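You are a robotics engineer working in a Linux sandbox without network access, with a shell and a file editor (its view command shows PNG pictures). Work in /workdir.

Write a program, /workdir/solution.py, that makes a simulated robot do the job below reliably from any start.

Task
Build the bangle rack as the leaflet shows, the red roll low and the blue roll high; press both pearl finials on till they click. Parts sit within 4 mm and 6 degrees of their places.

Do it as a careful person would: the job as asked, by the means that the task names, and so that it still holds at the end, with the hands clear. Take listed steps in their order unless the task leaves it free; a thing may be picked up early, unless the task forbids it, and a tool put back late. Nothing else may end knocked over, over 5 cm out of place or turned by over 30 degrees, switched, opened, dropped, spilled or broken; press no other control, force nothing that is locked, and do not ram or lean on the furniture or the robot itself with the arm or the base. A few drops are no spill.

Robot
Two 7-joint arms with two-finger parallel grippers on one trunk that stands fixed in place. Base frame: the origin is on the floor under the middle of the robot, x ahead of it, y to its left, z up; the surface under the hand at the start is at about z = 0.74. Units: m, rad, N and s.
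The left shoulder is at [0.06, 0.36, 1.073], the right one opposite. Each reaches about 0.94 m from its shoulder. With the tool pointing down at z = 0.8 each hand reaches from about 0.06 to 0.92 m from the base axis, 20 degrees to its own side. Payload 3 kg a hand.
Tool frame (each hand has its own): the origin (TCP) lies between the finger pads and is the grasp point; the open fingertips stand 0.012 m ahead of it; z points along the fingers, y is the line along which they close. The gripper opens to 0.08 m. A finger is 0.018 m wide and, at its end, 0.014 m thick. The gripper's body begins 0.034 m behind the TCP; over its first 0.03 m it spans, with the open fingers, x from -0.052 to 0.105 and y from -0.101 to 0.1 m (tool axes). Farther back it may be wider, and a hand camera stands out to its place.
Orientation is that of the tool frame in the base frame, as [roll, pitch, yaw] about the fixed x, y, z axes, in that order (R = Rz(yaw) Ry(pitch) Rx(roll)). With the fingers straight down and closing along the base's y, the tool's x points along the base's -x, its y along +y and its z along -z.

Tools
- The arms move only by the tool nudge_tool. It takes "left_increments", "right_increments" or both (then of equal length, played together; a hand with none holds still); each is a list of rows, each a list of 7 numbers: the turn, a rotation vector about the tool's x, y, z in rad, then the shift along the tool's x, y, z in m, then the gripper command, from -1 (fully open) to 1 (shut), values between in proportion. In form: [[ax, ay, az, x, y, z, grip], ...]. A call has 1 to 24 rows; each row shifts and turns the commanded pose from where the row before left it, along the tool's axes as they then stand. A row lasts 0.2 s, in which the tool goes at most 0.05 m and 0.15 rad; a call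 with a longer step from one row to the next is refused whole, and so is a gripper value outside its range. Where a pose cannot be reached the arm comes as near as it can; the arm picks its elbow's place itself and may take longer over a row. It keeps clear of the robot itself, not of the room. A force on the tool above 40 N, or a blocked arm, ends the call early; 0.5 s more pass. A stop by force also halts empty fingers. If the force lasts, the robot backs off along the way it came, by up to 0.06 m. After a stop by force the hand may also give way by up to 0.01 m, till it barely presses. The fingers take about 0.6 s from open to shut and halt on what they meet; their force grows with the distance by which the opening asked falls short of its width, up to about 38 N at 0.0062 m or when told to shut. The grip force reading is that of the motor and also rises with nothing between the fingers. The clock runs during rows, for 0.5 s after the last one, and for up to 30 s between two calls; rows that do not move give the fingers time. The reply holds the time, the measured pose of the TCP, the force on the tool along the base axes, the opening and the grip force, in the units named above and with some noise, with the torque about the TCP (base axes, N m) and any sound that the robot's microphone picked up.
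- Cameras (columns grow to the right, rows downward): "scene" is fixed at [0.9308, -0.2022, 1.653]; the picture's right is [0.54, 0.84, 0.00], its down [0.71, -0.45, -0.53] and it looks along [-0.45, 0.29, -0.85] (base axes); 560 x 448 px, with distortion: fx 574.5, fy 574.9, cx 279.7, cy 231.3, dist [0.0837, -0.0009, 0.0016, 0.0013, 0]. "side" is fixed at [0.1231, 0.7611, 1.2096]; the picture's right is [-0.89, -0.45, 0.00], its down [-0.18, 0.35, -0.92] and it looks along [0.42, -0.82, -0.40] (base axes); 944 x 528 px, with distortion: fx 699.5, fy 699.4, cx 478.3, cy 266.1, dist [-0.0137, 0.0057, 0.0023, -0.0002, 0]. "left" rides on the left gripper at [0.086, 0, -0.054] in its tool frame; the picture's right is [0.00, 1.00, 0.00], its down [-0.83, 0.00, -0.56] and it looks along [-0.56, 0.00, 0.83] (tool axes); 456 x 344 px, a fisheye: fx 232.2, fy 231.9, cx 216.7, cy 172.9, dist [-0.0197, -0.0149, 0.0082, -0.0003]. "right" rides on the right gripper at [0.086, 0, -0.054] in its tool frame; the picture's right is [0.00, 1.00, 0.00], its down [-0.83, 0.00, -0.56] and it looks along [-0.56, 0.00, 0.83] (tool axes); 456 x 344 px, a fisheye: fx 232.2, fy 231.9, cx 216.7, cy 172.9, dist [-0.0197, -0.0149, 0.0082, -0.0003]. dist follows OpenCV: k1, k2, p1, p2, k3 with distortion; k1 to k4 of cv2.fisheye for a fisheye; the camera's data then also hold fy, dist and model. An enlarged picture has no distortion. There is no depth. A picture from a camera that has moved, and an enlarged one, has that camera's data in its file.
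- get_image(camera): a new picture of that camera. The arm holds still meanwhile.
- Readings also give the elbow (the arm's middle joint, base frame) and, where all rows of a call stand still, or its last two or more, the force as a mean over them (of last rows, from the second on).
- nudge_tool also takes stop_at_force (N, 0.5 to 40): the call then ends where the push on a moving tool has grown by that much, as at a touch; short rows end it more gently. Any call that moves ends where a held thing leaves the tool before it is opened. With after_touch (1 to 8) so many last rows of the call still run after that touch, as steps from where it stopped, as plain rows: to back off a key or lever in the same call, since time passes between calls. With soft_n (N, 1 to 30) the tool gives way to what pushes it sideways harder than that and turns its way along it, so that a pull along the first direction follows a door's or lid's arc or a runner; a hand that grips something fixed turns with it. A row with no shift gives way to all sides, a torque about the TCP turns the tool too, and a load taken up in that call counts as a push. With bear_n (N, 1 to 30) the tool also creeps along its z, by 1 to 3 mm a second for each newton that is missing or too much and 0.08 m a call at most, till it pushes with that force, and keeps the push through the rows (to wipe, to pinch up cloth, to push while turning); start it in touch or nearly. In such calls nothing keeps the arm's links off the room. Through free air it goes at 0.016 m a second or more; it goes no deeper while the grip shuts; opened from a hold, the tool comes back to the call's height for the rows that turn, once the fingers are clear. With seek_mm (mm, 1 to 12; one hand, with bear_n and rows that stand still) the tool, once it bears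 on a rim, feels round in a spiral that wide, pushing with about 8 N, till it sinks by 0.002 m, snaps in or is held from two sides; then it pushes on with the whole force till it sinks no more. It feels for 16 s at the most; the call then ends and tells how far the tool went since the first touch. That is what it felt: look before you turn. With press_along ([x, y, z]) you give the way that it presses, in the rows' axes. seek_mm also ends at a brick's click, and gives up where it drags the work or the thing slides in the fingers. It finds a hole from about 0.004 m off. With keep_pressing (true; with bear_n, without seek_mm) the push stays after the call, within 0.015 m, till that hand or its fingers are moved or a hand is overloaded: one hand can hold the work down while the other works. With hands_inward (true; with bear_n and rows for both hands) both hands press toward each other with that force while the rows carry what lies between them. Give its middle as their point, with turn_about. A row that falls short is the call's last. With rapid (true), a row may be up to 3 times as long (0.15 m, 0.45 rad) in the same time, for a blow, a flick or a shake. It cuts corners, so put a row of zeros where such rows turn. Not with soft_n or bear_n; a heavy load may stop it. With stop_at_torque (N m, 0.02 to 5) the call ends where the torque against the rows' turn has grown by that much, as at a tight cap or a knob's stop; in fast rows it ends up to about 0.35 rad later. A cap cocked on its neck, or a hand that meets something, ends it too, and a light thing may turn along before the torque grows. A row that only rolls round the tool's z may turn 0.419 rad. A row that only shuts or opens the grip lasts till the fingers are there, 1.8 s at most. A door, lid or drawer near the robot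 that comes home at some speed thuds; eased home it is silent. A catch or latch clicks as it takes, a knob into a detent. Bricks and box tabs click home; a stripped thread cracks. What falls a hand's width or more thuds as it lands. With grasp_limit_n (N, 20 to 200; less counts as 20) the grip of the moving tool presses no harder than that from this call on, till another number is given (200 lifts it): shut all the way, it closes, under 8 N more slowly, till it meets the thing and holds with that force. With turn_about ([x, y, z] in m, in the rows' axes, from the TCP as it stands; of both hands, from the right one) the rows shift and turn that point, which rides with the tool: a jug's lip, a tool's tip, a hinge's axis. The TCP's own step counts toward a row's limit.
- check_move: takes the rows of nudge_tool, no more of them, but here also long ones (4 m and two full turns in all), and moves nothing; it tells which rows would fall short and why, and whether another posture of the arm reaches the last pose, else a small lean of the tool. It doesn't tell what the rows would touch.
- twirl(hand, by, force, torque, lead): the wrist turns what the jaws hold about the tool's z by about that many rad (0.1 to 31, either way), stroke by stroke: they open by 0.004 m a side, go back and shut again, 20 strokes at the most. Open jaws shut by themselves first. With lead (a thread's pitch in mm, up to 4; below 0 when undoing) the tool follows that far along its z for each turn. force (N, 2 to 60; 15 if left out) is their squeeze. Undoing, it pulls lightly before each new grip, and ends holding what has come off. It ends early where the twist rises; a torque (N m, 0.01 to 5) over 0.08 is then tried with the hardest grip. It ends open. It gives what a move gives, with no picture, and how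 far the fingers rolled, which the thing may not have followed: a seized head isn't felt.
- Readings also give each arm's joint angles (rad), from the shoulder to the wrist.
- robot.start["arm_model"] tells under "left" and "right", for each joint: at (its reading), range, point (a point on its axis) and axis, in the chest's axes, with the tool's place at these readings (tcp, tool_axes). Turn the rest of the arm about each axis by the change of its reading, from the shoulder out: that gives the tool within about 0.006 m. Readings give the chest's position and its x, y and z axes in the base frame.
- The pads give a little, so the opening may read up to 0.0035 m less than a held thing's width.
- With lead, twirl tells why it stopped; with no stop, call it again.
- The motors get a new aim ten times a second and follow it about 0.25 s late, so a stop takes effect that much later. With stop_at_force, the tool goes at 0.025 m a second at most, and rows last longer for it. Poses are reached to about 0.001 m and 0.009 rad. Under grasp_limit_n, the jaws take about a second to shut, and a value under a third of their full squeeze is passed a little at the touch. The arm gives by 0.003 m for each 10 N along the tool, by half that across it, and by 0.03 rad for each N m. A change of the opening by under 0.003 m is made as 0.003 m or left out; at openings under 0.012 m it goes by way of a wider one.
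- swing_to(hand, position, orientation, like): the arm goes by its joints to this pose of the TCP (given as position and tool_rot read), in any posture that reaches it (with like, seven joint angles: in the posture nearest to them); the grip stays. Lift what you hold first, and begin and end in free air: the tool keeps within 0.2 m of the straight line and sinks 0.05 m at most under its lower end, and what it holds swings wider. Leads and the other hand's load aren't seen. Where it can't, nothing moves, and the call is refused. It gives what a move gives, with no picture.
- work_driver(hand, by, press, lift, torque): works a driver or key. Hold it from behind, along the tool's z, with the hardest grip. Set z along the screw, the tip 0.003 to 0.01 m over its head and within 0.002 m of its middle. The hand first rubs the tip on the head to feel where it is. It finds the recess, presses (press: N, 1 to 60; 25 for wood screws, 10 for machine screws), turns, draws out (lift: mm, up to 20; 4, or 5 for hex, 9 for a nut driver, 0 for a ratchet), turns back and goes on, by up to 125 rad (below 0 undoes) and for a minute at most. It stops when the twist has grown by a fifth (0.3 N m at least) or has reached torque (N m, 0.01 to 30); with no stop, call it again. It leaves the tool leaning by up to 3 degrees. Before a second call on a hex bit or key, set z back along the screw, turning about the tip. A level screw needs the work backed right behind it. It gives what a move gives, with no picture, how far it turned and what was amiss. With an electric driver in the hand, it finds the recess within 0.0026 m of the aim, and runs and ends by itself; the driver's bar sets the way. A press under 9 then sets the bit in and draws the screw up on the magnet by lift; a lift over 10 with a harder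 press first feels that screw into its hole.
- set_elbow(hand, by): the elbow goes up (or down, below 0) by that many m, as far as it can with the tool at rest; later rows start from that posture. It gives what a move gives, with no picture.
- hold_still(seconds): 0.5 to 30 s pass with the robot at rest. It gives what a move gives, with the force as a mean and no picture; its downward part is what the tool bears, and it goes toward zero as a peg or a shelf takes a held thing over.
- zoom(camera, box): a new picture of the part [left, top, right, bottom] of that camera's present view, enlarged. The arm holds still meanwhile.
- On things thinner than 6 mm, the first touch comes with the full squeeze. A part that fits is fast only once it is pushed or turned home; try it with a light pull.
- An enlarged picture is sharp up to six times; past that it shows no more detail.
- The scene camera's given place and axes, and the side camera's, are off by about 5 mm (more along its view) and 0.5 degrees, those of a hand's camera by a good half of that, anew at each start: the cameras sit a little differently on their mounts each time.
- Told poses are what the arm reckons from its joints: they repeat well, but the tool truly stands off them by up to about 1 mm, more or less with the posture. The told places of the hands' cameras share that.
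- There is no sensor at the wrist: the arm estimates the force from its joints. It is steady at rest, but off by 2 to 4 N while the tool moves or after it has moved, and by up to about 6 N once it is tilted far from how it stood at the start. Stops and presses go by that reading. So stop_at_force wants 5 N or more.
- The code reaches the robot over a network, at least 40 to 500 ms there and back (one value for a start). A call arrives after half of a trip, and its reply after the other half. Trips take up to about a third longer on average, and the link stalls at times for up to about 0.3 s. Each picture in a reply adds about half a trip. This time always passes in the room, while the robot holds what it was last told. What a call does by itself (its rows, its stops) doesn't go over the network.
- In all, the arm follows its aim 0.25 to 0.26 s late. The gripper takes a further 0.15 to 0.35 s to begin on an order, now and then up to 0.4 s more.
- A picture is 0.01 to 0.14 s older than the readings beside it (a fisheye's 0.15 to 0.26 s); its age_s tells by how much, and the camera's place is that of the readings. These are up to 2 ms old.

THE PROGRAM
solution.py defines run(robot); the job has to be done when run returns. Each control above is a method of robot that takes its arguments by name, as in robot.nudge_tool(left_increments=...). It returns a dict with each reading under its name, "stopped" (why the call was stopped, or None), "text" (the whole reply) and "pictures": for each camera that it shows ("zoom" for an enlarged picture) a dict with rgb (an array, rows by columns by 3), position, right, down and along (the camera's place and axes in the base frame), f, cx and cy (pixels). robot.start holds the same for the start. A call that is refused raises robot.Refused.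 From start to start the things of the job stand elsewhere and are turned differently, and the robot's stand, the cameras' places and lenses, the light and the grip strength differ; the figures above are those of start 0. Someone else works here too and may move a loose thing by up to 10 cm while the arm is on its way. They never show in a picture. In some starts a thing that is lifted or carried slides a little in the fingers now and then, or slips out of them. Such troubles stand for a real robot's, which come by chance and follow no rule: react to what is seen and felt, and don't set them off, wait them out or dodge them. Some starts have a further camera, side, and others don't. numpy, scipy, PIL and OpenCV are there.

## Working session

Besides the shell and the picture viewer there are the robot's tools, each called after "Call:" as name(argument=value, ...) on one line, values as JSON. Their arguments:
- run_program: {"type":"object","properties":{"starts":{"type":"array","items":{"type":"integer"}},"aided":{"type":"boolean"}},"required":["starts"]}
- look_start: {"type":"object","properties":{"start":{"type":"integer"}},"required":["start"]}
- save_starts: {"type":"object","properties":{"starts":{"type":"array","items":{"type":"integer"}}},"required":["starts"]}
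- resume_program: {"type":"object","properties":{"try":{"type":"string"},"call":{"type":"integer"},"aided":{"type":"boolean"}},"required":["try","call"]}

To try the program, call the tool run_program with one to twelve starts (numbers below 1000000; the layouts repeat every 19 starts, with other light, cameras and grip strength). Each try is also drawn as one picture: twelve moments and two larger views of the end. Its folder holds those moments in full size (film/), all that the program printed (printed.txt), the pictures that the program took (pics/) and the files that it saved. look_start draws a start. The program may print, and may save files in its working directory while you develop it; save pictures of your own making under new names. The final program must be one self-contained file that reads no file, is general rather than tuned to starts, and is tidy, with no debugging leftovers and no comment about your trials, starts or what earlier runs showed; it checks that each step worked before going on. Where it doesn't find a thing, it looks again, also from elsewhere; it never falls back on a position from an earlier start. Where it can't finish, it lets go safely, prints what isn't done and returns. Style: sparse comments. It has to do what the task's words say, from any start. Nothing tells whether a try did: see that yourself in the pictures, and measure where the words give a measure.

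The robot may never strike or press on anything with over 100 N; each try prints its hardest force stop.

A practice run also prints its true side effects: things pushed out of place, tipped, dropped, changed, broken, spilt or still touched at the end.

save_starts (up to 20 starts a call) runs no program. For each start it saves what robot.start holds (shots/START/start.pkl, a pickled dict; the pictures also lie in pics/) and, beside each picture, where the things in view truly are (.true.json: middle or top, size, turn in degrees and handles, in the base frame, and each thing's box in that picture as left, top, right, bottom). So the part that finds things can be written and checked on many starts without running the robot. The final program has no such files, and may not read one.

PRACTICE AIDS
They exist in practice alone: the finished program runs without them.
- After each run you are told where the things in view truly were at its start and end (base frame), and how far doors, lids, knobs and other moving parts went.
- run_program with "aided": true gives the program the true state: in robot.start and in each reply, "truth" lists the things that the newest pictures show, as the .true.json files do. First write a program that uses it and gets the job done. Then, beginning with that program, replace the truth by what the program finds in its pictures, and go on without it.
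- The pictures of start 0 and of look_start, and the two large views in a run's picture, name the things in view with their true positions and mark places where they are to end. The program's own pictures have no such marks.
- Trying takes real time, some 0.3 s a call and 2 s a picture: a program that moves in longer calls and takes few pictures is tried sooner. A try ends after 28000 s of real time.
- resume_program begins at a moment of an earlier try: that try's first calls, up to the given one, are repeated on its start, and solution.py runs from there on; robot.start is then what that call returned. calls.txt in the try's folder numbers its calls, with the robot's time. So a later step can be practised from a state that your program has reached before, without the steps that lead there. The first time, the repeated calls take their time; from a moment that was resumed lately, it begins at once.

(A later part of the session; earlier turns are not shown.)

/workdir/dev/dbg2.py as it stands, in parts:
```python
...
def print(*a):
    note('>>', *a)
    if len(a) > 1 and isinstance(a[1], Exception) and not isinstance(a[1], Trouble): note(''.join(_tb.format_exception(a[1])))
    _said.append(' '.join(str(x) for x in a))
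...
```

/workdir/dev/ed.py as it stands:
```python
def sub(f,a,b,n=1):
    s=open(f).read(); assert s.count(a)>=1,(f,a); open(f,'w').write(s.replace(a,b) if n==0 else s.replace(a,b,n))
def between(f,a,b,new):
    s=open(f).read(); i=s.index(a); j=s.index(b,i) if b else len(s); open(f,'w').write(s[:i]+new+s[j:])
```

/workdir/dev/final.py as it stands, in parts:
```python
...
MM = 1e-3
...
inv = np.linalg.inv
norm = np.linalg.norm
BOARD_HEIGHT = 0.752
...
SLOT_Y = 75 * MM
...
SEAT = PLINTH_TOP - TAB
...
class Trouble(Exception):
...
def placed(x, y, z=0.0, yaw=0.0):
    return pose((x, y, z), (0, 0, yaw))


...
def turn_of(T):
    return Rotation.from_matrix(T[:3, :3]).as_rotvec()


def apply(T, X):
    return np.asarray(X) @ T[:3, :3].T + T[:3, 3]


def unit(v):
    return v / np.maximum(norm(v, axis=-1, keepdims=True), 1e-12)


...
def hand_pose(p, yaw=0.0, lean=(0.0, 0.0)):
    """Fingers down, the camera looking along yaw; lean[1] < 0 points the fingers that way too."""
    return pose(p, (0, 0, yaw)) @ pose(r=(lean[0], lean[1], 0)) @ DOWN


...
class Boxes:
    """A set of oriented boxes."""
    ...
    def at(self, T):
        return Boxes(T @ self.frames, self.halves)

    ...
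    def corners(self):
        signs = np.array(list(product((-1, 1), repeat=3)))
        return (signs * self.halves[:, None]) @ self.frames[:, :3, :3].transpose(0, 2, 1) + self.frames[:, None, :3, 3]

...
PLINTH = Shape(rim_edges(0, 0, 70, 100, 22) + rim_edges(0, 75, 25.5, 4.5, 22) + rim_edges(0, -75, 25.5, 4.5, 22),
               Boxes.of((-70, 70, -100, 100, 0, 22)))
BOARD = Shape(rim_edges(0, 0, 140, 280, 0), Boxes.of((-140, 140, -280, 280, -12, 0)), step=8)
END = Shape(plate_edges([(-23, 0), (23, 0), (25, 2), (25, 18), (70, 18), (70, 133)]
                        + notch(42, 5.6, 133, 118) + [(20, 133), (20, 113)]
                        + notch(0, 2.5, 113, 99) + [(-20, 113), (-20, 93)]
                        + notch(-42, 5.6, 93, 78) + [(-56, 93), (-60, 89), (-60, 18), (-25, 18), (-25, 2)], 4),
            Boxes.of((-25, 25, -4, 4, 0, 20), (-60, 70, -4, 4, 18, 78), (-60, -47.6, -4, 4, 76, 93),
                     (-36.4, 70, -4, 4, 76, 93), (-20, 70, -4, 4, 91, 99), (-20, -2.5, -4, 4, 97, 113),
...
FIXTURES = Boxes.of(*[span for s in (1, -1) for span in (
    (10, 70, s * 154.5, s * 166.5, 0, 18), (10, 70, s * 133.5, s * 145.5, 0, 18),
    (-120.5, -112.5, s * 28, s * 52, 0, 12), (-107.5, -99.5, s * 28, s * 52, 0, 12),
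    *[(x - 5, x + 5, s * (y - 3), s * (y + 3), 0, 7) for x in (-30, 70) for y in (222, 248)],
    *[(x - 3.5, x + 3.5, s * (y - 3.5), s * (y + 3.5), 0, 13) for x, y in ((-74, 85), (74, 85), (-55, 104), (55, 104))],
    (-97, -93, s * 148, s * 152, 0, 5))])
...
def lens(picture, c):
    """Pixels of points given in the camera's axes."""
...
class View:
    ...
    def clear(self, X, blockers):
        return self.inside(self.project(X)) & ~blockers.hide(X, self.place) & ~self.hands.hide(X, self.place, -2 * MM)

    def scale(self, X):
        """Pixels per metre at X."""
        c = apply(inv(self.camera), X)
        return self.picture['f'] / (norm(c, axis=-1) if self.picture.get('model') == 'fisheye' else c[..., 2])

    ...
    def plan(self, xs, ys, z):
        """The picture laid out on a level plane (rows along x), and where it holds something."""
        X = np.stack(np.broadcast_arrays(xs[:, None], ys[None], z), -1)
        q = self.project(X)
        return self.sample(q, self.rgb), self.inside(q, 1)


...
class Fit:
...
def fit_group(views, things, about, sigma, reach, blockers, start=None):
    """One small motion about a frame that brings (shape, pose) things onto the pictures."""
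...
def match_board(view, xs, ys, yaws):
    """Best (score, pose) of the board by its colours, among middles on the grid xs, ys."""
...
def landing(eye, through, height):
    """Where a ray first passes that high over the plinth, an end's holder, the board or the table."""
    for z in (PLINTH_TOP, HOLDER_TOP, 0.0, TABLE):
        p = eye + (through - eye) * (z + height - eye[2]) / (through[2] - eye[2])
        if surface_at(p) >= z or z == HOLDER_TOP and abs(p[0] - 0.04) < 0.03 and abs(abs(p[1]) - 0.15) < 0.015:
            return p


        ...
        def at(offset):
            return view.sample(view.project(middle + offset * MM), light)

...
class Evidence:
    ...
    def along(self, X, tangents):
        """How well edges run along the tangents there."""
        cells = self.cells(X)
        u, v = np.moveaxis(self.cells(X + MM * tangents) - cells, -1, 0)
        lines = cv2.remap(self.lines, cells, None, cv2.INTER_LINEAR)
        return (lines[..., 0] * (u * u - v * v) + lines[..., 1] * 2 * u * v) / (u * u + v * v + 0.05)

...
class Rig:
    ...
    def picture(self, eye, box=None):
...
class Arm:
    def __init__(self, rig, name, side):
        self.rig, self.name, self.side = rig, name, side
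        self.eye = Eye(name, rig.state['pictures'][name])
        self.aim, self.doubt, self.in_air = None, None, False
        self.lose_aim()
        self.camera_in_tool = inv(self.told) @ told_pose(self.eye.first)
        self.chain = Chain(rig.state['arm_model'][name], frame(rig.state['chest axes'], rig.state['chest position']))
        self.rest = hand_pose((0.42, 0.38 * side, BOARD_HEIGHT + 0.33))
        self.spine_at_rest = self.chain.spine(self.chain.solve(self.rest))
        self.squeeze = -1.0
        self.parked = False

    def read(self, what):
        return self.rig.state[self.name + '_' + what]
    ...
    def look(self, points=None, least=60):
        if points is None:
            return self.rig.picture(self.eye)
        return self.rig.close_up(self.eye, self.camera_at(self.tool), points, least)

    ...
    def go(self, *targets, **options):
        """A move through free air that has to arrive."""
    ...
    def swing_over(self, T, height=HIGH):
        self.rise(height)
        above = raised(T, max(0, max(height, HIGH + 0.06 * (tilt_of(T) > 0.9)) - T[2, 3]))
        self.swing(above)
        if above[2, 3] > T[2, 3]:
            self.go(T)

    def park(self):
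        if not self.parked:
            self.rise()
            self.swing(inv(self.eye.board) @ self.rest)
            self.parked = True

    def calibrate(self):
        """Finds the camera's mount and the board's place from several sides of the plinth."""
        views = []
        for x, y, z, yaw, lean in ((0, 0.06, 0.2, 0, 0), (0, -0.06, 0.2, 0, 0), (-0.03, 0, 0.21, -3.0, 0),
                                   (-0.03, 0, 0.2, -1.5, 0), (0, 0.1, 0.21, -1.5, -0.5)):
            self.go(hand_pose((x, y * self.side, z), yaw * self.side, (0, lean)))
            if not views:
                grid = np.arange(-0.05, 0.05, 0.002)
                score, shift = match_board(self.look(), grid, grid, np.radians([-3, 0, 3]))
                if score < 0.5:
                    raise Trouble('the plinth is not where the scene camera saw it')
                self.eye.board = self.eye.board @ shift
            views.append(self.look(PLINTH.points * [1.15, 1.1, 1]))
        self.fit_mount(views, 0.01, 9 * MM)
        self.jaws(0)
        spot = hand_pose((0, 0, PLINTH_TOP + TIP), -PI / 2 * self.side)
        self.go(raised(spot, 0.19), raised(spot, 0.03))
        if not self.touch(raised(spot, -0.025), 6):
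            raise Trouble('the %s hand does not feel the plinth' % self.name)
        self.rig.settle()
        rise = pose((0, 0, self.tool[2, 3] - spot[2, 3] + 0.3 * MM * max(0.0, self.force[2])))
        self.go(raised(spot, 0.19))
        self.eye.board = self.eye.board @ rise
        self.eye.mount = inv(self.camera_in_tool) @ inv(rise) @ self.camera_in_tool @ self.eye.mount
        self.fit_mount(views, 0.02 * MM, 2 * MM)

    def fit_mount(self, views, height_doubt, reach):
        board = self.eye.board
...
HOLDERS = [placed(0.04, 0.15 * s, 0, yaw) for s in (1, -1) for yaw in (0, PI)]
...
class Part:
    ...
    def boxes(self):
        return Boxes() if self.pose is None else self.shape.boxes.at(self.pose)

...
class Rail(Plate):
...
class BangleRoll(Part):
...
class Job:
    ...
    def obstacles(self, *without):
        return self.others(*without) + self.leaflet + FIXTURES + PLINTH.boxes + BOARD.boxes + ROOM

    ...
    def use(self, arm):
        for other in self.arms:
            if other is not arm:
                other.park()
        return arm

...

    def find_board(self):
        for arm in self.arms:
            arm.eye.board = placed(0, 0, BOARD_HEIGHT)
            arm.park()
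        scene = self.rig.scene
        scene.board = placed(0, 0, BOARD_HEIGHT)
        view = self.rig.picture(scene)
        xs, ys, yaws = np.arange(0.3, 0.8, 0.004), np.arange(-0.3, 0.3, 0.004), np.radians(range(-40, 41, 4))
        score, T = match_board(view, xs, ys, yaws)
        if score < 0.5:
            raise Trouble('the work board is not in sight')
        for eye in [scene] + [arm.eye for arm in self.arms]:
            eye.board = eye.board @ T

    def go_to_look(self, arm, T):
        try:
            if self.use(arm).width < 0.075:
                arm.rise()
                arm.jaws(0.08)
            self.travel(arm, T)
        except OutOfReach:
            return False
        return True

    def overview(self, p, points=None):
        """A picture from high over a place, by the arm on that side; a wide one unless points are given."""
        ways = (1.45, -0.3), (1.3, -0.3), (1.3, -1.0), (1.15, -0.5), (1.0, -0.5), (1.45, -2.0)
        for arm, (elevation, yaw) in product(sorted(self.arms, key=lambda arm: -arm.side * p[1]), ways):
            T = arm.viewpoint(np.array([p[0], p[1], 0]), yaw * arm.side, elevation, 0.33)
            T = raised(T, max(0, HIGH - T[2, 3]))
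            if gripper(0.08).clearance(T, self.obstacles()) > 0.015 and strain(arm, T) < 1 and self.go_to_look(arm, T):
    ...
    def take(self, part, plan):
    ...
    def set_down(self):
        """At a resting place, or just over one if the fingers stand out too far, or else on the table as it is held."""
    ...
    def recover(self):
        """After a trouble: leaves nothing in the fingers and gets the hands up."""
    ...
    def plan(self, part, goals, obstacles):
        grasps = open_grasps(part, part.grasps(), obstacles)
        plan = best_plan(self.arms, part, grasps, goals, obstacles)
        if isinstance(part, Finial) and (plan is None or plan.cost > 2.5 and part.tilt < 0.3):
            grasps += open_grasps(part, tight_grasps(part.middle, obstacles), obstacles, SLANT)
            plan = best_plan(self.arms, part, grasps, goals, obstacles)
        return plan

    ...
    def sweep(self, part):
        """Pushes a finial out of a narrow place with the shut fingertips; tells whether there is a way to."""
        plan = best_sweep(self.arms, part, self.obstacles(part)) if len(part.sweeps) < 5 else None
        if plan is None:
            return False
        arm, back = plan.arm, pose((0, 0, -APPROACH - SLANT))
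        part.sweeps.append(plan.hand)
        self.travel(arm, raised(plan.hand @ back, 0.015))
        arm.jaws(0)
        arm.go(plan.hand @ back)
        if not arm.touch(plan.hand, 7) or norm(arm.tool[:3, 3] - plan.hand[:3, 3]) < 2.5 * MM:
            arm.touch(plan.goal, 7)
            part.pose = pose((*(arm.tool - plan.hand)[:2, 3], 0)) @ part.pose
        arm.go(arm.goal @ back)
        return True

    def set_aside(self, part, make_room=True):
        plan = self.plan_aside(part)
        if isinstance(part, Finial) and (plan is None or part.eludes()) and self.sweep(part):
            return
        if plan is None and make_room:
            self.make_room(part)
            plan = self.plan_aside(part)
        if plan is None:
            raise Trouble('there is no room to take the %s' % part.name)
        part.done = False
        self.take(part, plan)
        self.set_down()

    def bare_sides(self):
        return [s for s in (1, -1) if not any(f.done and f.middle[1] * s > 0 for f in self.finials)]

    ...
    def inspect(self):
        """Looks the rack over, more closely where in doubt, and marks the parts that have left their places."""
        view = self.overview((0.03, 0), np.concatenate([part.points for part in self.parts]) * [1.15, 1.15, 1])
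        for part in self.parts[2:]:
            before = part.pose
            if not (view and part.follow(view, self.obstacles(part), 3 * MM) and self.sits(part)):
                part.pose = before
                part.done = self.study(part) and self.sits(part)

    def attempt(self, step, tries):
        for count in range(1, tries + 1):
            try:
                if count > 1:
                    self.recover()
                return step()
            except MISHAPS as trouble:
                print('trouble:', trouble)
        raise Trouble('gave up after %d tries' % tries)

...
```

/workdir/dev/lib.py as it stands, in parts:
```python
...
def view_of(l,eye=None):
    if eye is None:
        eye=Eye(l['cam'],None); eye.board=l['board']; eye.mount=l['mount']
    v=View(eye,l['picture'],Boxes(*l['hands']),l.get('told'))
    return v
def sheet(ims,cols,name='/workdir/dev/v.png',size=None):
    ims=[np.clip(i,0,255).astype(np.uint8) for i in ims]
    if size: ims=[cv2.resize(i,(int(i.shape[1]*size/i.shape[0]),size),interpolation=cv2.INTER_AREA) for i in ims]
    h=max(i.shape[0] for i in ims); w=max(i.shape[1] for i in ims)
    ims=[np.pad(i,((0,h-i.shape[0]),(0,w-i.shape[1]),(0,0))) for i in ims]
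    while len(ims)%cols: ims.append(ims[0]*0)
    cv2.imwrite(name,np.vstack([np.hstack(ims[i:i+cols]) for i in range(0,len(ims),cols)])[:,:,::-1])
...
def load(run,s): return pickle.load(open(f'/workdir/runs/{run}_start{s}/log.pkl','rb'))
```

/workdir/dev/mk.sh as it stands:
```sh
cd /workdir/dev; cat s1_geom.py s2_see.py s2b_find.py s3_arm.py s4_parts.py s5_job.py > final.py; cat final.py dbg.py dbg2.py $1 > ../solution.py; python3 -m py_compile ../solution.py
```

View /workdir/dev/v.png

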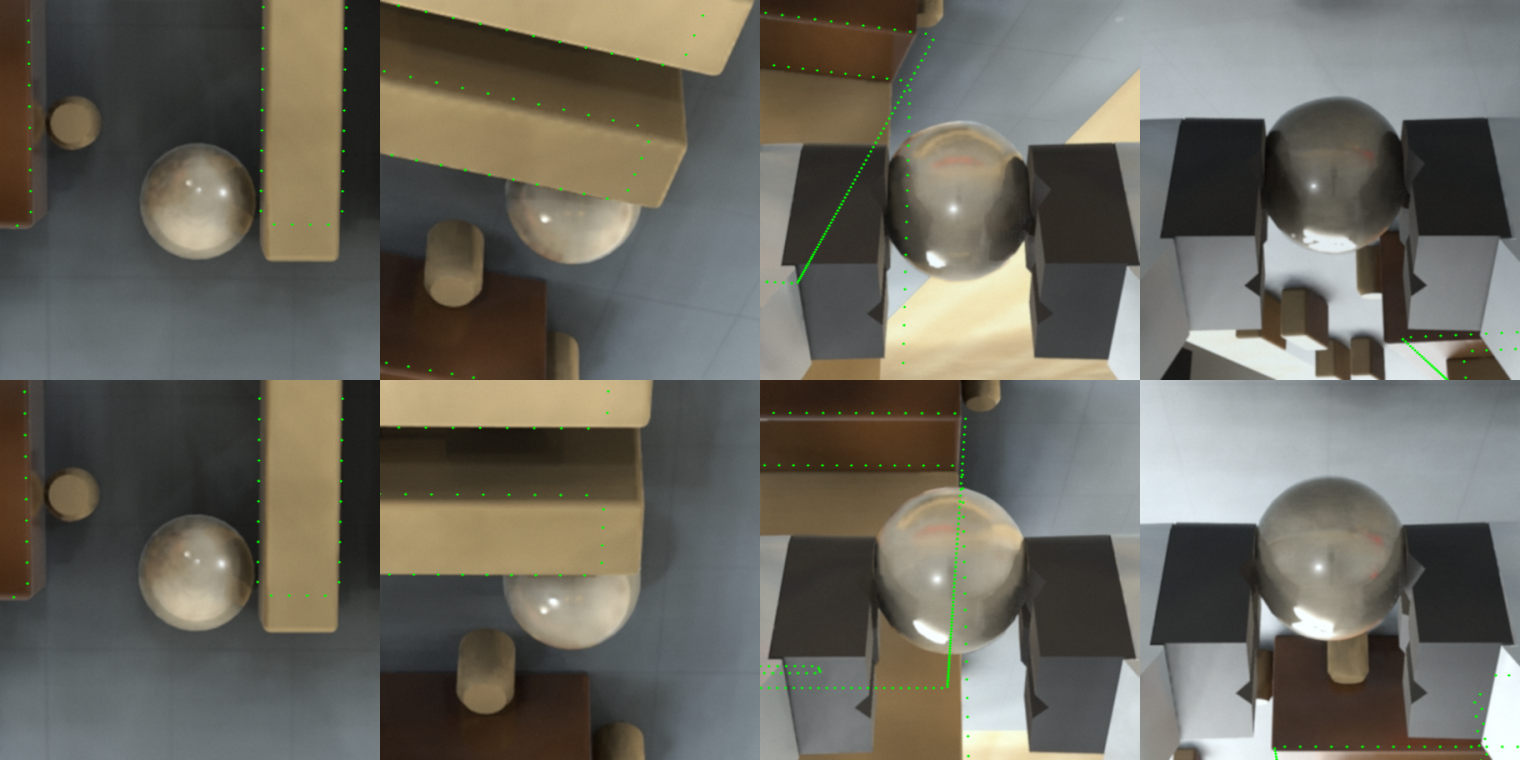

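```bash
cd /workdir/dev; cat > t69.py <<'E'
from lib import *
# mosaic of the board at a given height from many close views
def mosaic(xs,ys,z,runs,top=6):
    c=np.array([xs.mean(),ys.mean(),z]); cand=[]
    for d in runs:
        L=pickle.load(open(d,'rb'))
        for l in L[18:]:
            if l['cam']=='scene': continue
            v=view_of(l)
            P=np.array([[x,y,z] for x in xs[[0,-1]] for y in ys[[0,-1]]])
            if not v.clear(P,Boxes()).all(): continue
            down=unit(v.place-c)[2]
            if down>0.9: cand.append((v.scale(c)*down**4,v))
        cand=sorted(cand,key=lambda a:-a[0])[:top]
    return [v for _,v in cand]
runs=sorted(glob.glob('../runs/02[678]_*/log.pkl'))
regs=[((0,.08),(.125,.175),.018),((0,.08),(-.175,-.125),.018),((-.13,-.09),(.02,.06),.012),((-.13,-.09),(-.06,-.02),.012),((.04,.09),(.07,.115),.013),((-.09,-.04),(.07,.115),.013),((-.045,-.015),(.21,.26),.007),((.055,.085),(.21,.26),.007)]
ims=[]
Ls=[pickle.load(open(d,'rb')) for d in runs[::2]]
views=[]
for L in Ls:
    for l in L[18:]:
        if l['cam']!='scene': views.append(l)
for (x0,x1),(y0,y1),z in regs:
    xs,ys=np.arange(x0,x1,.0002),np.arange(y0,y1,.0002); c=np.array([xs.mean(),ys.mean(),z]); cand=[]
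    P=np.array([[x,y,z] for x in xs[[0,-1]] for y in ys[[0,-1]]])
    for l in views:
        cam=inv(l['board'])@l['told']@l['mount']; down=unit(cam[:3,3]-c)[2]
        if down<0.85: continue
        q=lens(l['picture'],apply(inv(cam),P)); h,w=l['picture']['rgb'].shape[:2]
        if (q<0).any() or (q>[w,h]).any(): continue
        cand.append((l['picture']['f']/norm(cam[:3,3]-c)*down**3,l))
    for _,l in sorted(cand,key=lambda a:-a[0])[:3]:
        im=view_of(l).plan(xs,ys,z)[0].astype(np.uint8).copy()
        for cs in FIXTURES.corners():
            a,b=cs.min(0),cs.max(0)
            cv2.rectangle(im,(int((a[1]-y0)/.0002),int((a[0]-x0)/.0002)),(int((b[1]-y0)/.0002),int((b[0]-x0)/.0002)),(0,255,0),1)
        ims.append(im)
sheet(ims,6)
E
python3 t69.py
```

```text
(no output)
```

View /workdir/dev/v.png

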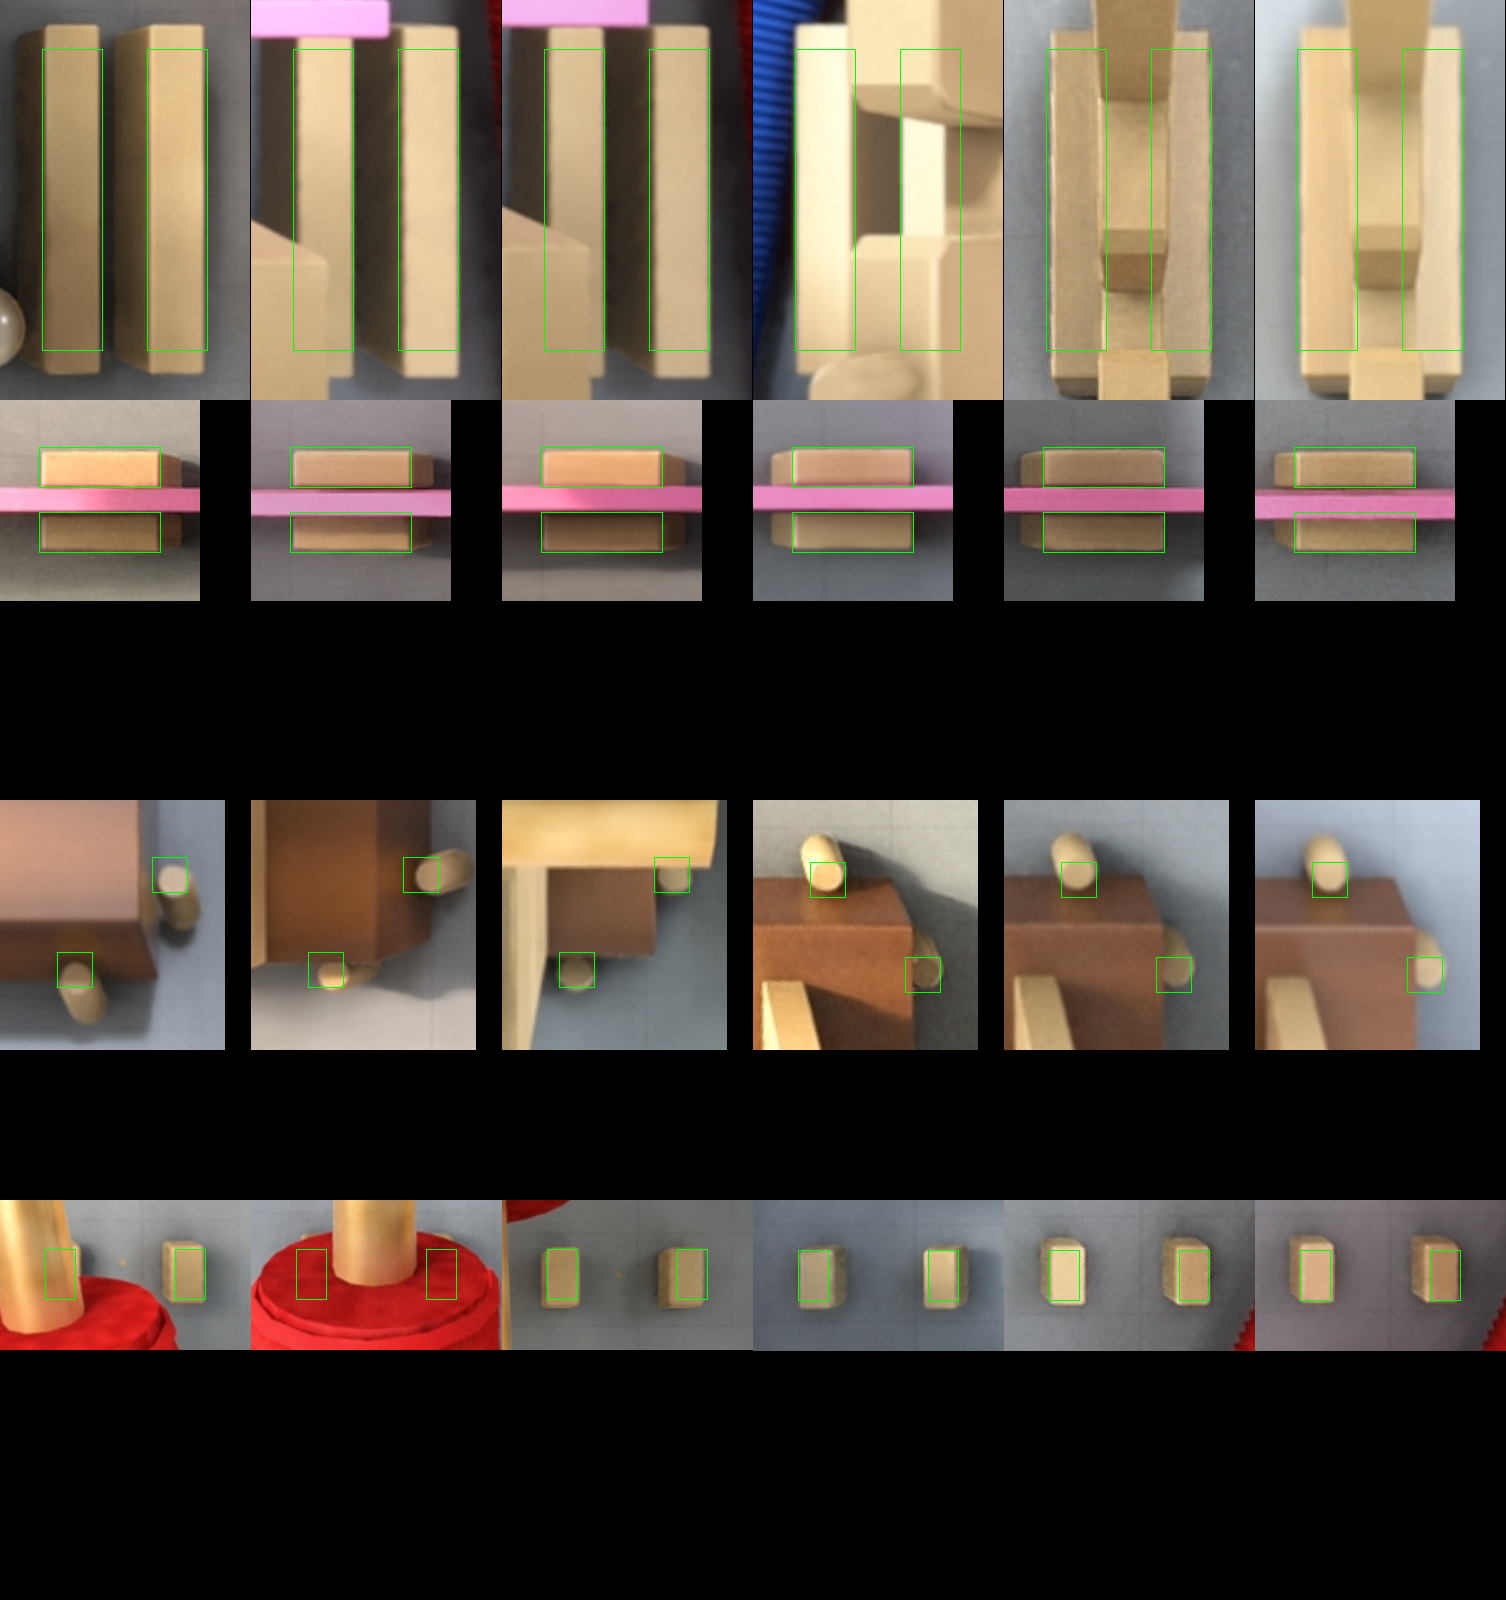

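```bash
cd /workdir/dev; cat ed.py; cp final.py final_029.py; cat > t70.py <<'E'
from lib import *
rng=np.random.default_rng(0)
parts=[Rail('r'),BangleRoll('red'),BangleRoll('blue')]
bl=sum((p.shape.boxes.at(p.goals[len(p.goals)//4]) for p in parts),Boxes())
res={}
for d in sorted(glob.glob('../runs/02[678]_*/log.pkl')):
    L=pickle.load(open(d,'rb'))
    o=d.split('/')[2][:14]
    # inspect zoom = last picture taken from high over the middle
    c=[l for l in L[30:] if l['cam']!='scene' and (inv(l['board'])@l['told'])[2,3]>.33 and norm((inv(l['board'])@l['told'])[:2,3])<.05]
    first=[l for l in L[:20] if l['cam']!='scene' and l['picture'].get('model')=='fisheye' and (inv(l['board'])@l['told'])[2,3]>.33 and norm((inv(l['board'])@l['told'])[:2,3])<.1]
    for kind,l in [('end',c[-1])]*bool(c)+[('first',l) for l in first[:1]]:
        v=view_of(l); b0=v.eye.board.copy()
        things=[(BOARD,np.eye(4)),(PLINTH,np.eye(4))]+[(END,placed(0,s*SLOT_Y,SEAT)) for s in(1,-1)]*(kind=='end')
        B=bl+sum((END.boxes.at(placed(0,s*SLOT_Y,SEAT)) for s in(1,-1)),Boxes())+PLINTH.boxes if kind=='end' else sum((END.boxes.at(T) for T in (HOLDERS[0],HOLDERS[3])),Boxes())+PLINTH.boxes
        for off in (np.eye(4),placed(*rng.uniform(-.008,.008,2),0,rng.uniform(-.03,.03))):
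            v.eye.board=b0@inv(off)
            fit=fit_group([v],things,np.eye(4),[.01,.01,1e-6,1e-6,1e-6,.04],10*MM,B)
            D=inv(b0)@v.eye.board@fit.motion
            o+=' | %s %.2f %4d %5.1f %5.1f %4.0f'%(kind[0],fit.share,fit.count,D[0,3]*1e3,D[1,3]*1e3,turn_of(D)[2]*1e3)
    print(o)
E
python3 t70.py
```

```text
def sub(f,a,b,n=1):
    s=open(f).read(); assert s.count(a)>=1,(f,a); open(f,'w').write(s.replace(a,b) if n==0 else s.replace(a,b,n))
def between(f,a,b,new):
    s=open(f).read(); i=s.index(a); j=s.index(b,i) if b else len(s); open(f,'w').write(s[:i]+new+s[j:])
026_start1000 | e 0.73  371   0.6   0.2   -1 | e 0.74  278   0.6   0.2   -0 | f 0.97  486  -0.0  -0.8    1 | f 0.97  484  -0.1  -0.8    1Traceback (most recent call last):
  File "/workdir/dev/t70.py", line 12, in <module>
    for kind,l in [('end',c[-1])]*bool(c)+[('first',l) for l in first[:1]]:
                          ~^^^^
IndexError: list index out of range
```

```bash
cd /workdir/dev; sed -i "s/\[('end',c\[-1\])\]\*bool(c)/[('end',l) for l in c[-1:]]/; s/\[:2,3\])<.05\]/[:2,3])<.11]/" t70.py; python3 t70.py
```

```text
026_start1000 | e 0.73  371   0.6   0.2   -1 | e 0.74  278   0.6   0.2   -0 | f 0.97  486  -0.0  -0.8    1 | f 0.97  484  -0.1  -0.8    1
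026_start1001 | f 0.96  481  -0.2  -0.2   -0 | f 0.97  472  -0.2  -0.2   -1
026_start1002 | e 0.78  358   1.0   0.1    1 | e 0.67  312   0.8   0.0    2 | f 0.96  485  -0.2  -0.6   -0 | f 0.96  477  -0.1  -0.6   -1
026_start1003 | f 0.99  487   0.1  -0.4   -0 | f 0.98  489   0.1  -0.4   -0
026_start1004 | e 0.77  362   0.8  -0.2    4 | e 0.78  393   1.1  -0.1    3 | f 0.96  486  -0.2  -0.5   -0 | f 0.97  489  -0.2  -0.5   -0
026_start1005
026_start1006 | e 0.80  432  -0.5  -0.0   -0 | e 0.74  300  -0.7  -0.0   -1 | f 0.90  484  -0.5  -0.8   -1 | f 0.89  473  -0.5  -0.8   -0
026_start1007 | e 0.79  374   0.3   0.4    2 | e 0.75  310   0.3   0.5    2 | f 0.97  485   0.2  -0.5    0 | f 0.97  479   0.2  -0.5    1
026_start1008 | e 0.60  360   0.9  -0.2    4 | e 0.57  329   1.2  -0.4   -1 | f 0.93  481  -0.2  -0.7    1 | f 0.94  484  -0.2  -0.7    1
026_start1009 | e 0.73  352   1.1  -0.1   -1 | e 0.67  280   1.0  -0.1   -1 | f 0.98  485  -0.1  -1.1    0 | f 0.97  474  -0.1  -1.1    1
026_start1010 | e 0.70  365   0.9  -0.2   -1 | e 0.68  424   0.8  -0.4   -0 | f 0.94  479   0.5  -0.8    0 | f 0.94  483   0.5  -0.8   -0
026_start1011 | e 0.78  366   0.5   0.4    3 | e 0.79  368   0.4   0.4    3 | f 0.96  484   0.0  -0.8   -0 | f 0.95  476   0.0  -0.8   -0
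027_start1012 | e 0.74  372   0.5  -0.2    3 | e 0.73  348   0.6  -0.1    3 | f 0.98  491  -0.5  -0.6   -0 | f 0.98  487  -0.4  -0.6   -0
027_start1013 | e 0.75  344   1.6   0.0    0 | e 0.69  401   1.8  -0.0   -0 | f 0.96  480   0.1  -0.5    0 | f 0.96  486   0.1  -0.5   -0
027_start1014 | e 0.79  358   1.0   0.0    1 | e 0.71  343   1.1  -0.0   -0 | f 0.96  483  -0.4  -0.2    0 | f 0.96  487  -0.4  -0.2    0
027_start1015 | e 0.79   57   0.2   0.8    0 | e 0.60   50 -14.2   0.8   -1 | f 0.96  486  -0.3  -0.6    2 | f 0.96  489  -0.3  -0.6    2
027_start1016 | e 0.67  363   0.9  -0.2    1 | e 0.75  363   0.8  -0.3   -0 | f 0.97  481  -0.3  -0.2   -1 | f 0.96  475  -0.3  -0.2   -1
027_start1017 | e 0.74   58  -0.2   0.6   -1 | e 0.62   56  -0.2   0.6   -1 | f 0.96  482  -0.3  -0.7   -0 | f 0.96  470  -0.3  -0.7   -0
027_start1018 | e 0.85  368   0.8  -0.1    1 | e 0.74  427   0.7  -0.1    0 | f 0.97  491  -0.4  -0.8   -0 | f 0.96  482  -0.4  -0.8    0
027_start1019 | e 0.78  364   0.9   0.0    2 | e 0.66  308   0.9  -0.1    2 | f 0.97  488  -0.3  -0.4    0 | f 0.97  488  -0.3  -0.4    0
027_start1020 | f 0.96  480  -0.3  -0.4   -1 | f 0.96  485  -0.3  -0.4   -1
027_start1021 | e 0.73  319   1.2  -0.6    1 | e 0.72  411   1.5  -0.6    2 | f 0.96  489   0.1  -0.7    2 | f 0.96  479   0.2  -0.7    3
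027_start1024 | f 0.94  485  -0.0  -0.8    0 | f 0.94  486  -0.0  -0.8    0
027_start1027 | e 0.78  350   1.1  -0.4    2 | e 0.69  352   1.6  -0.4    0 | f 0.94  483   0.6  -0.4   -0 | f 0.94  476   0.6  -0.4    0
028_start1100 | e 0.90   58   0.5  -0.6    1 | e 0.70   43 -14.2  -0.7    4
028_start1101 | e 0.64  349   0.9  -0.4    3 | e 0.67  399   1.1  -0.5    3 | f 0.91  487   0.3  -0.7   -1 | f 0.90  478   0.3  -0.7   -0
028_start1102 | e 0.73  354   0.9  -0.3   -0 | e 0.71  351   0.6  -0.4    2 | f 0.97  480  -0.2  -1.1   -1 | f 0.96  474  -0.2  -1.1   -1
028_start1103 | e 0.76  357   1.0   0.3   -1 | e 0.67  309   0.9   0.3   -1 | f 0.95  482  -0.2  -0.2    0 | f 0.95  476  -0.2  -0.2    0
028_start1104 | e 0.81  363   0.8  -0.0   -0 | e 0.75  292   0.7  -0.0   -1 | f 0.96  490   0.1  -0.9    0 | f 0.94  492   0.1  -0.9    0
028_start1105 | e 0.80  365   0.6  -0.1    4 | e 0.81  280   0.5  -0.0    4 | f 0.95  483  -0.2  -0.7   -0 | f 0.95  460  -0.2  -0.7    0
```

```bash
cd /workdir/dev; python3 - <<'E'
from ed import *
sub('s1_geom.py',"(10, 70, s * 154.5, s * 166.5, 0, 18), (10, 70, s * 133.5, s * 145.5, 0, 18),","(5, 75, s * 154.5, s * 166.5, 0, 18), (5, 75, s * 133.5, s * 145.5, 0, 18),")
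sub('s1_geom.py',"*[(x - 3.5, x + 3.5, s * (y - 3.5), s * (y + 3.5), 0, 13) for x, y in ((-74, 85), (74, 85), (-55, 104), (55, 104))],",
 "*[(x - 3.5, x + 3.5, s * (y - 3.5), s * (y + 3.5), 0, 14)\n      for x, y in ((-74.5, 85), (74.5, 85), (-55, 104.5), (55, 104.5))],")
sub('s2b_find.py',"abs(p[0] - 0.04) < 0.03 and","abs(p[0] - 0.04) < 0.035 and")
sub('s3_arm.py',"the plinth is not where the scene camera saw it","the plinth is not where it was seen")
sub('s3_arm.py',"""        self.parked = False

    def read""","""        self.parked = self.calibrated = False

    def read""")
sub('s3_arm.py',"""        self.fit_mount(views, 0.02 * MM, 2 * MM)
""","""        self.fit_mount(views, 0.02 * MM, 2 * MM)
        self.calibrated = True
""")
between('s5_job.py',"    def find_board(self):","    def go_to_look",'''    def find_board(self):
        """With the scene camera and, unless that shows it plainly, with the hands from high over the table."""
        eyes = [self.rig.scene] + [arm.eye for arm in self.arms]
        for eye in eyes:
            eye.board = placed(0, 0, BOARD_HEIGHT)
        for arm in self.arms:
            arm.park()
        grid = np.arange(0.3, 0.8, 0.004), np.arange(-0.3, 0.3, 0.004), np.radians(range(-40, 41, 4))
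        score, T = match_board(self.rig.picture(self.rig.scene), *grid)
        for arm, x in product(self.arms, (0.47, 0.58)):
            if score < 0.8:
                self.use(arm).swing_over(hand_pose((x, 0.07 * arm.side, 0.33)))
                score, T = max((score, T), match_board(arm.look(), *grid), key=lambda match: match[0])
        if score < 0.5:
            raise Trouble('the work board is not in sight')
        for eye in eyes:
            eye.board = eye.board @ T

    def follow_board(self):
        """The work board lies loose; if it has been shoved, its frame goes along."""
        if not all(arm.calibrated for arm in self.arms):
            return
        view = self.overview((0.04, 0.07 * min(self.arms, key=lambda arm: arm.parked).side))
        things, sigma = [(BOARD, np.eye(4)), (PLINTH, np.eye(4))], [0.01, 0.01, 1e-6, 1e-6, 1e-6, 0.04]
        fit = view and fit_group([view], things, np.eye(4), sigma, 10 * MM, self.obstacles())
        if fit and fit.share > 0.6 and norm(fit.x * [1, 1, 0, 0, 0, 0.1]) > 2 * MM:
            for arm in self.arms:
                arm.eye.board = arm.eye.board @ fit.motion

''')
sub('s5_job.py',"""        arm.go(arm.goal @ back)
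        return True
""","""        arm.go(arm.goal @ back)
        self.follow_board()
        return True
""")
sub('s5_job.py',"""        self.take(part, plan)
        self.set_down()

""","""        self.take(part, plan)
        self.set_down()
        self.follow_board()

""")
sub('s5_job.py',"""                    self.recover()
                return step()""","""                    self.recover()
                    self.follow_board()
                return step()""")
sub('s5_job.py','''their places."""
        view = self.overview((0.03, 0), np''','''their places."""
        self.follow_board()
        view = self.overview((0.03, 0), np''')
E
sh mk.sh; diff final_029.py final.py | head -120; cat dbg2.py
```

```text
336c336
<     (10, 70, s * 154.5, s * 166.5, 0, 18), (10, 70, s * 133.5, s * 145.5, 0, 18),
---
>     (5, 75, s * 154.5, s * 166.5, 0, 18), (5, 75, s * 133.5, s * 145.5, 0, 18),
339c339,340
<     *[(x - 3.5, x + 3.5, s * (y - 3.5), s * (y + 3.5), 0, 13) for x, y in ((-74, 85), (74, 85), (-55, 104), (55, 104))],
---
>     *[(x - 3.5, x + 3.5, s * (y - 3.5), s * (y + 3.5), 0, 14)
>       for x, y in ((-74.5, 85), (74.5, 85), (-55, 104.5), (55, 104.5))],
579c580
<         if surface_at(p) >= z or z == HOLDER_TOP and abs(p[0] - 0.04) < 0.03 and abs(abs(p[1]) - 0.15) < 0.015:
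---
>         if surface_at(p) >= z or z == HOLDER_TOP and abs(p[0] - 0.04) < 0.035 and abs(abs(p[1]) - 0.15) < 0.015:
943c944
<         self.parked = False
---
>         self.parked = self.calibrated = False
1163c1164
<                     raise Trouble('the plinth is not where the scene camera saw it')
---
>                     raise Trouble('the plinth is not where it was seen')
1177a1179
>         self.calibrated = True
1752a1755,1758
>         """With the scene camera and, unless that shows it plainly, with the hands from high over the table."""
>         eyes = [self.rig.scene] + [arm.eye for arm in self.arms]
>         for eye in eyes:
>             eye.board = placed(0, 0, BOARD_HEIGHT)
1754d1759
<             arm.eye.board = placed(0, 0, BOARD_HEIGHT)
1756,1760c1761,1766
<         scene = self.rig.scene
<         scene.board = placed(0, 0, BOARD_HEIGHT)
<         view = self.rig.picture(scene)
<         xs, ys, yaws = np.arange(0.3, 0.8, 0.004), np.arange(-0.3, 0.3, 0.004), np.radians(range(-40, 41, 4))
<         score, T = match_board(view, xs, ys, yaws)
---
>         grid = np.arange(0.3, 0.8, 0.004), np.arange(-0.3, 0.3, 0.004), np.radians(range(-40, 41, 4))
>         score, T = match_board(self.rig.picture(self.rig.scene), *grid)
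>         for arm, x in product(self.arms, (0.47, 0.58)):
>             if score < 0.8:
>                 self.use(arm).swing_over(hand_pose((x, 0.07 * arm.side, 0.33)))
>                 score, T = max((score, T), match_board(arm.look(), *grid), key=lambda match: match[0])
1763c1769
<         for eye in [scene] + [arm.eye for arm in self.arms]:
---
>         for eye in eyes:
1765a1772,1782
>     def follow_board(self):
>         """The work board lies loose; if it has been shoved, its frame goes along."""
>         if not all(arm.calibrated for arm in self.arms):
>             return
>         view = self.overview((0.04, 0.07 * min(self.arms, key=lambda arm: arm.parked).side))
>         things, sigma = [(BOARD, np.eye(4)), (PLINTH, np.eye(4))], [0.01, 0.01, 1e-6, 1e-6, 1e-6, 0.04]
>         fit = view and fit_group([view], things, np.eye(4), sigma, 10 * MM, self.obstacles())
>         if fit and fit.share > 0.6 and norm(fit.x * [1, 1, 0, 0, 0, 0.1]) > 2 * MM:
>             for arm in self.arms:
>                 arm.eye.board = arm.eye.board @ fit.motion
> 
2127a2145
>         self.follow_board()
2141a2160
>         self.follow_board()
2235a2255
>         self.follow_board()
2247a2268
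>                     self.follow_board()
import traceback as _tb
_J = {}
def _truth_err(part):
    job = _J['job']; tr = job.rig.robot.truth
    if not tr or part.pose is None or 'P' not in _J: return ''
    key = {End: 'rack end', Rail: 'tie rail', BangleRoll: 'bangle roll', Finial: 'pearl finial'}[type(part)]
    c = apply(part.pose, {End: (0.005, 0, 0.0705), Rail: (0, 0, 0.014)}.get(type(part), (0, 0, 0)))
    ts = [(np.array(t['centre']) - _J['P'], t) for t in tr if t['name'] == key]
    if not ts: return 'est %s no truth' % np.round(c * 1e3, 1)
    p, t = min(ts, key=lambda x: norm(x[0] - c))
    return 'est %s err %s yaw %s tilt %s' % (np.round(c * 1e3, 1), np.round((c - p) * 1e3, 1), t['yaw'], t['tilt'])
def _wrap(cls, name, after):
    f = getattr(cls, name)
    def g(self, *a, **k):
        t0 = _time.process_time()
        r = f(self, *a, **k)
        s = after(self, r, *a)
        dt = _time.process_time() - t0
        if s is not None: note('#%d t%.0f %s %s%s' % (_J['job'].rig.robot.n, _J['job'].rig.state['t'], name, s, ' cpu%.1f' % dt if dt > 1.5 else ''))
        return r
    setattr(cls, name, g)
def _p(part): return '%s L%d sh %.2f %s' % (part.name, len(LOG) - 1, _J.get('sh', -1), _truth_err(part)) if 'job' in _J else None
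def _plan(p): return None if p is None else '%s c%.2f hand %s w%.3f to %s t%.0f' % (p.arm.name, p.cost, np.round(p.arm.coordinates(p.hand) * [1e3, 1e3, 1e3, 1, 1, 1], 1), p.opening, np.round(p.goal[:2, 3] * 1e3), np.degrees(np.arccos(p.goal[2, 2].clip(-1, 1))))
def _hold(job):
    a, part = job.held
    return '%s tool %s F %s w %.4f grip %s' % (_p(part), np.round(a.tool[:3, 3] * 1e3, 1), a.force, a.width, np.round(job.grip[:3, 3] * 1e3, 1))
_wrap(Job, 'spot', lambda s, r, part, *a: '%s %s' % (r, _p(part)))
_wrap(Job, 'study', lambda s, r, part, *a: None if isinstance(part, Finial) else '%s %s off %.1f' % (r, _p(part), part.off(part.goals) * 1e3))
_wrap(Job, 'study_finial', lambda s, r, part: '%s %s hole %s' % (r, _p(part), None if part.pose is None else np.round(np.degrees(part.tilt))))
_take = Job.take
def _take2(self, part, plan):
    note('#%d take %s %s' % (self.rig.robot.n, part.name, _plan(plan))); return _take(self, part, plan)
Job.take = _take2
_wrap(Job, 'clear_ahead', lambda s, r: '')
_wrap(Job, 'check_hold', lambda s, r: _hold(s))
_wrap(Arm, 'touch', lambda s, r, *a: '%s tool %s F %s' % (r, np.round(s.tool[:3, 3] * 1e3, 1), s.force))
_wrap(Job, 'seen_goal', lambda s, r, goal: 'L%d sh %.2f shift %s' % (len(LOG) - 1, _J.get('sh', -1), np.round((r[:3, 3] - goal[:3, 3]) * 1e3, 1)))
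_wrap(Job, 'build', lambda s, r, part: '%s done %s' % (part.name, part.done))
_wrap(Job, 'mount', lambda s, r, part: 'done %s' % part.done)
_wrap(Job, 'in_the_way', lambda s, r, part: str([p.name for p in r]))
_wrap(Arm, 'easy_way', lambda s, r, *a: None if r else 'False held %s' % bool(_J['job'].held))
_wrap(Job, 'recover', lambda s, r: '')
_wrap(Job, 'inspect', lambda s, r: str([p.done for p in s.parts]))
_wrap(Job, 'confirm', lambda s, r, arm, part: _p(part))
_wrap(Job, 'press_on', lambda s, r, *a: '')
_wrap(Job, 'bring', lambda s, r, *a: fmt(r))
_wrap(Arm, 'push', lambda s, r, T, f: '%s tool %s F %s' % (r, np.round(s.tool[:3, 3] * 1e3, 1), s.force) if f > 10 else None)
_wrap(Arm, 'calibrate', lambda s, r: '%s sh %.2f board %s' % (s.name, _J.get('sh', -1), fmt(pose(-_J.get('P', np.zeros(3))) @ s.eye.board)))
_wrap(Arm, 'seek', lambda s, r, *a: 'tool %s' % np.round(s.tool[:3, 3] * 1e3, 1))
_fh = find_hole
def find_hole(sg, b):
    r = _fh(sg, b); p, miss = meeting(sg)
    note('      hole n%d tilt %.0f dark %.3f h %.1f miss %.1f' % (len(sg), np.degrees(np.arccos(-r[0][2])), r[1], (p[2] - surface_at(p)) * 1e3, miss * 1e3)); return r
_init = Job.__init__
def _init2(self, robot):
    _init(self, robot); _J['job'] = self
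    for t in robot.truth or []:
        if t['name'] == 'rack plinth': _J['P'] = np.array(t['centre']) - [0, 0, 0.011]
Job.__init__ = _init2
_pic2 = Rig.picture
def _pic3(self, eye, box=None):
    v = _pic2(self, eye, box)
    job = _J['job']
    LOG[-1].update(parts=[(p.name, None if p.pose is None else p.pose.copy()) for p in job.parts], P=_J.get('P'), fixed=(job.obstacles(*job.parts).frames, job.obstacles(*job.parts).halves), leaflet=(job.leaflet.frames, job.leaflet.halves), done=[p.done for p in job.parts], held=job.held and job.parts.index(job.held[1]), grip=getattr(job, 'grip', None))
    note_elbow(self)
    return v
Rig.picture = _pic3
def note_elbow(rig):
    for a in rig.arms:
        e = a.read('elbow')
        if abs(e[1]) > 0.53: note('ELBOW', a.name, e, a.read('joint angles'))
_print = print
_said = []
def print(*a):
    note('>>', *a)
    if len(a) > 1 and isinstance(a[1], Exception) and not isinstance(a[1], Trouble): note(''.join(_tb.format_exception(a[1])))
    _said.append(' '.join(str(x) for x in a))
_run = run
def run(robot):
    np.set_printoptions(suppress=True, linewidth=200)
    try: _run(Spy(robot))
    except Exception: note(_tb.format_exc()); _print(_tb.format_exc()[-500:])
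    finally:
        import resource; note('maxrss', resource.getrusage(0).ru_maxrss // 1000, 'cpu', round(_time.process_time()))
        save_notes(); save_log()
        _print(' | '.join(s[:70] for s in _said if not s.startswith('done'))[-400:])
_wrap(Job, 'sweep', lambda s, r, part: '%s %s' % (r, _p(part)))
_fi = Fit.__init__
def _fi2(self, *a, **k):
    _fi(self, *a, **k); _J['sh'] = self.share
Fit.__init__ = _fi2
```

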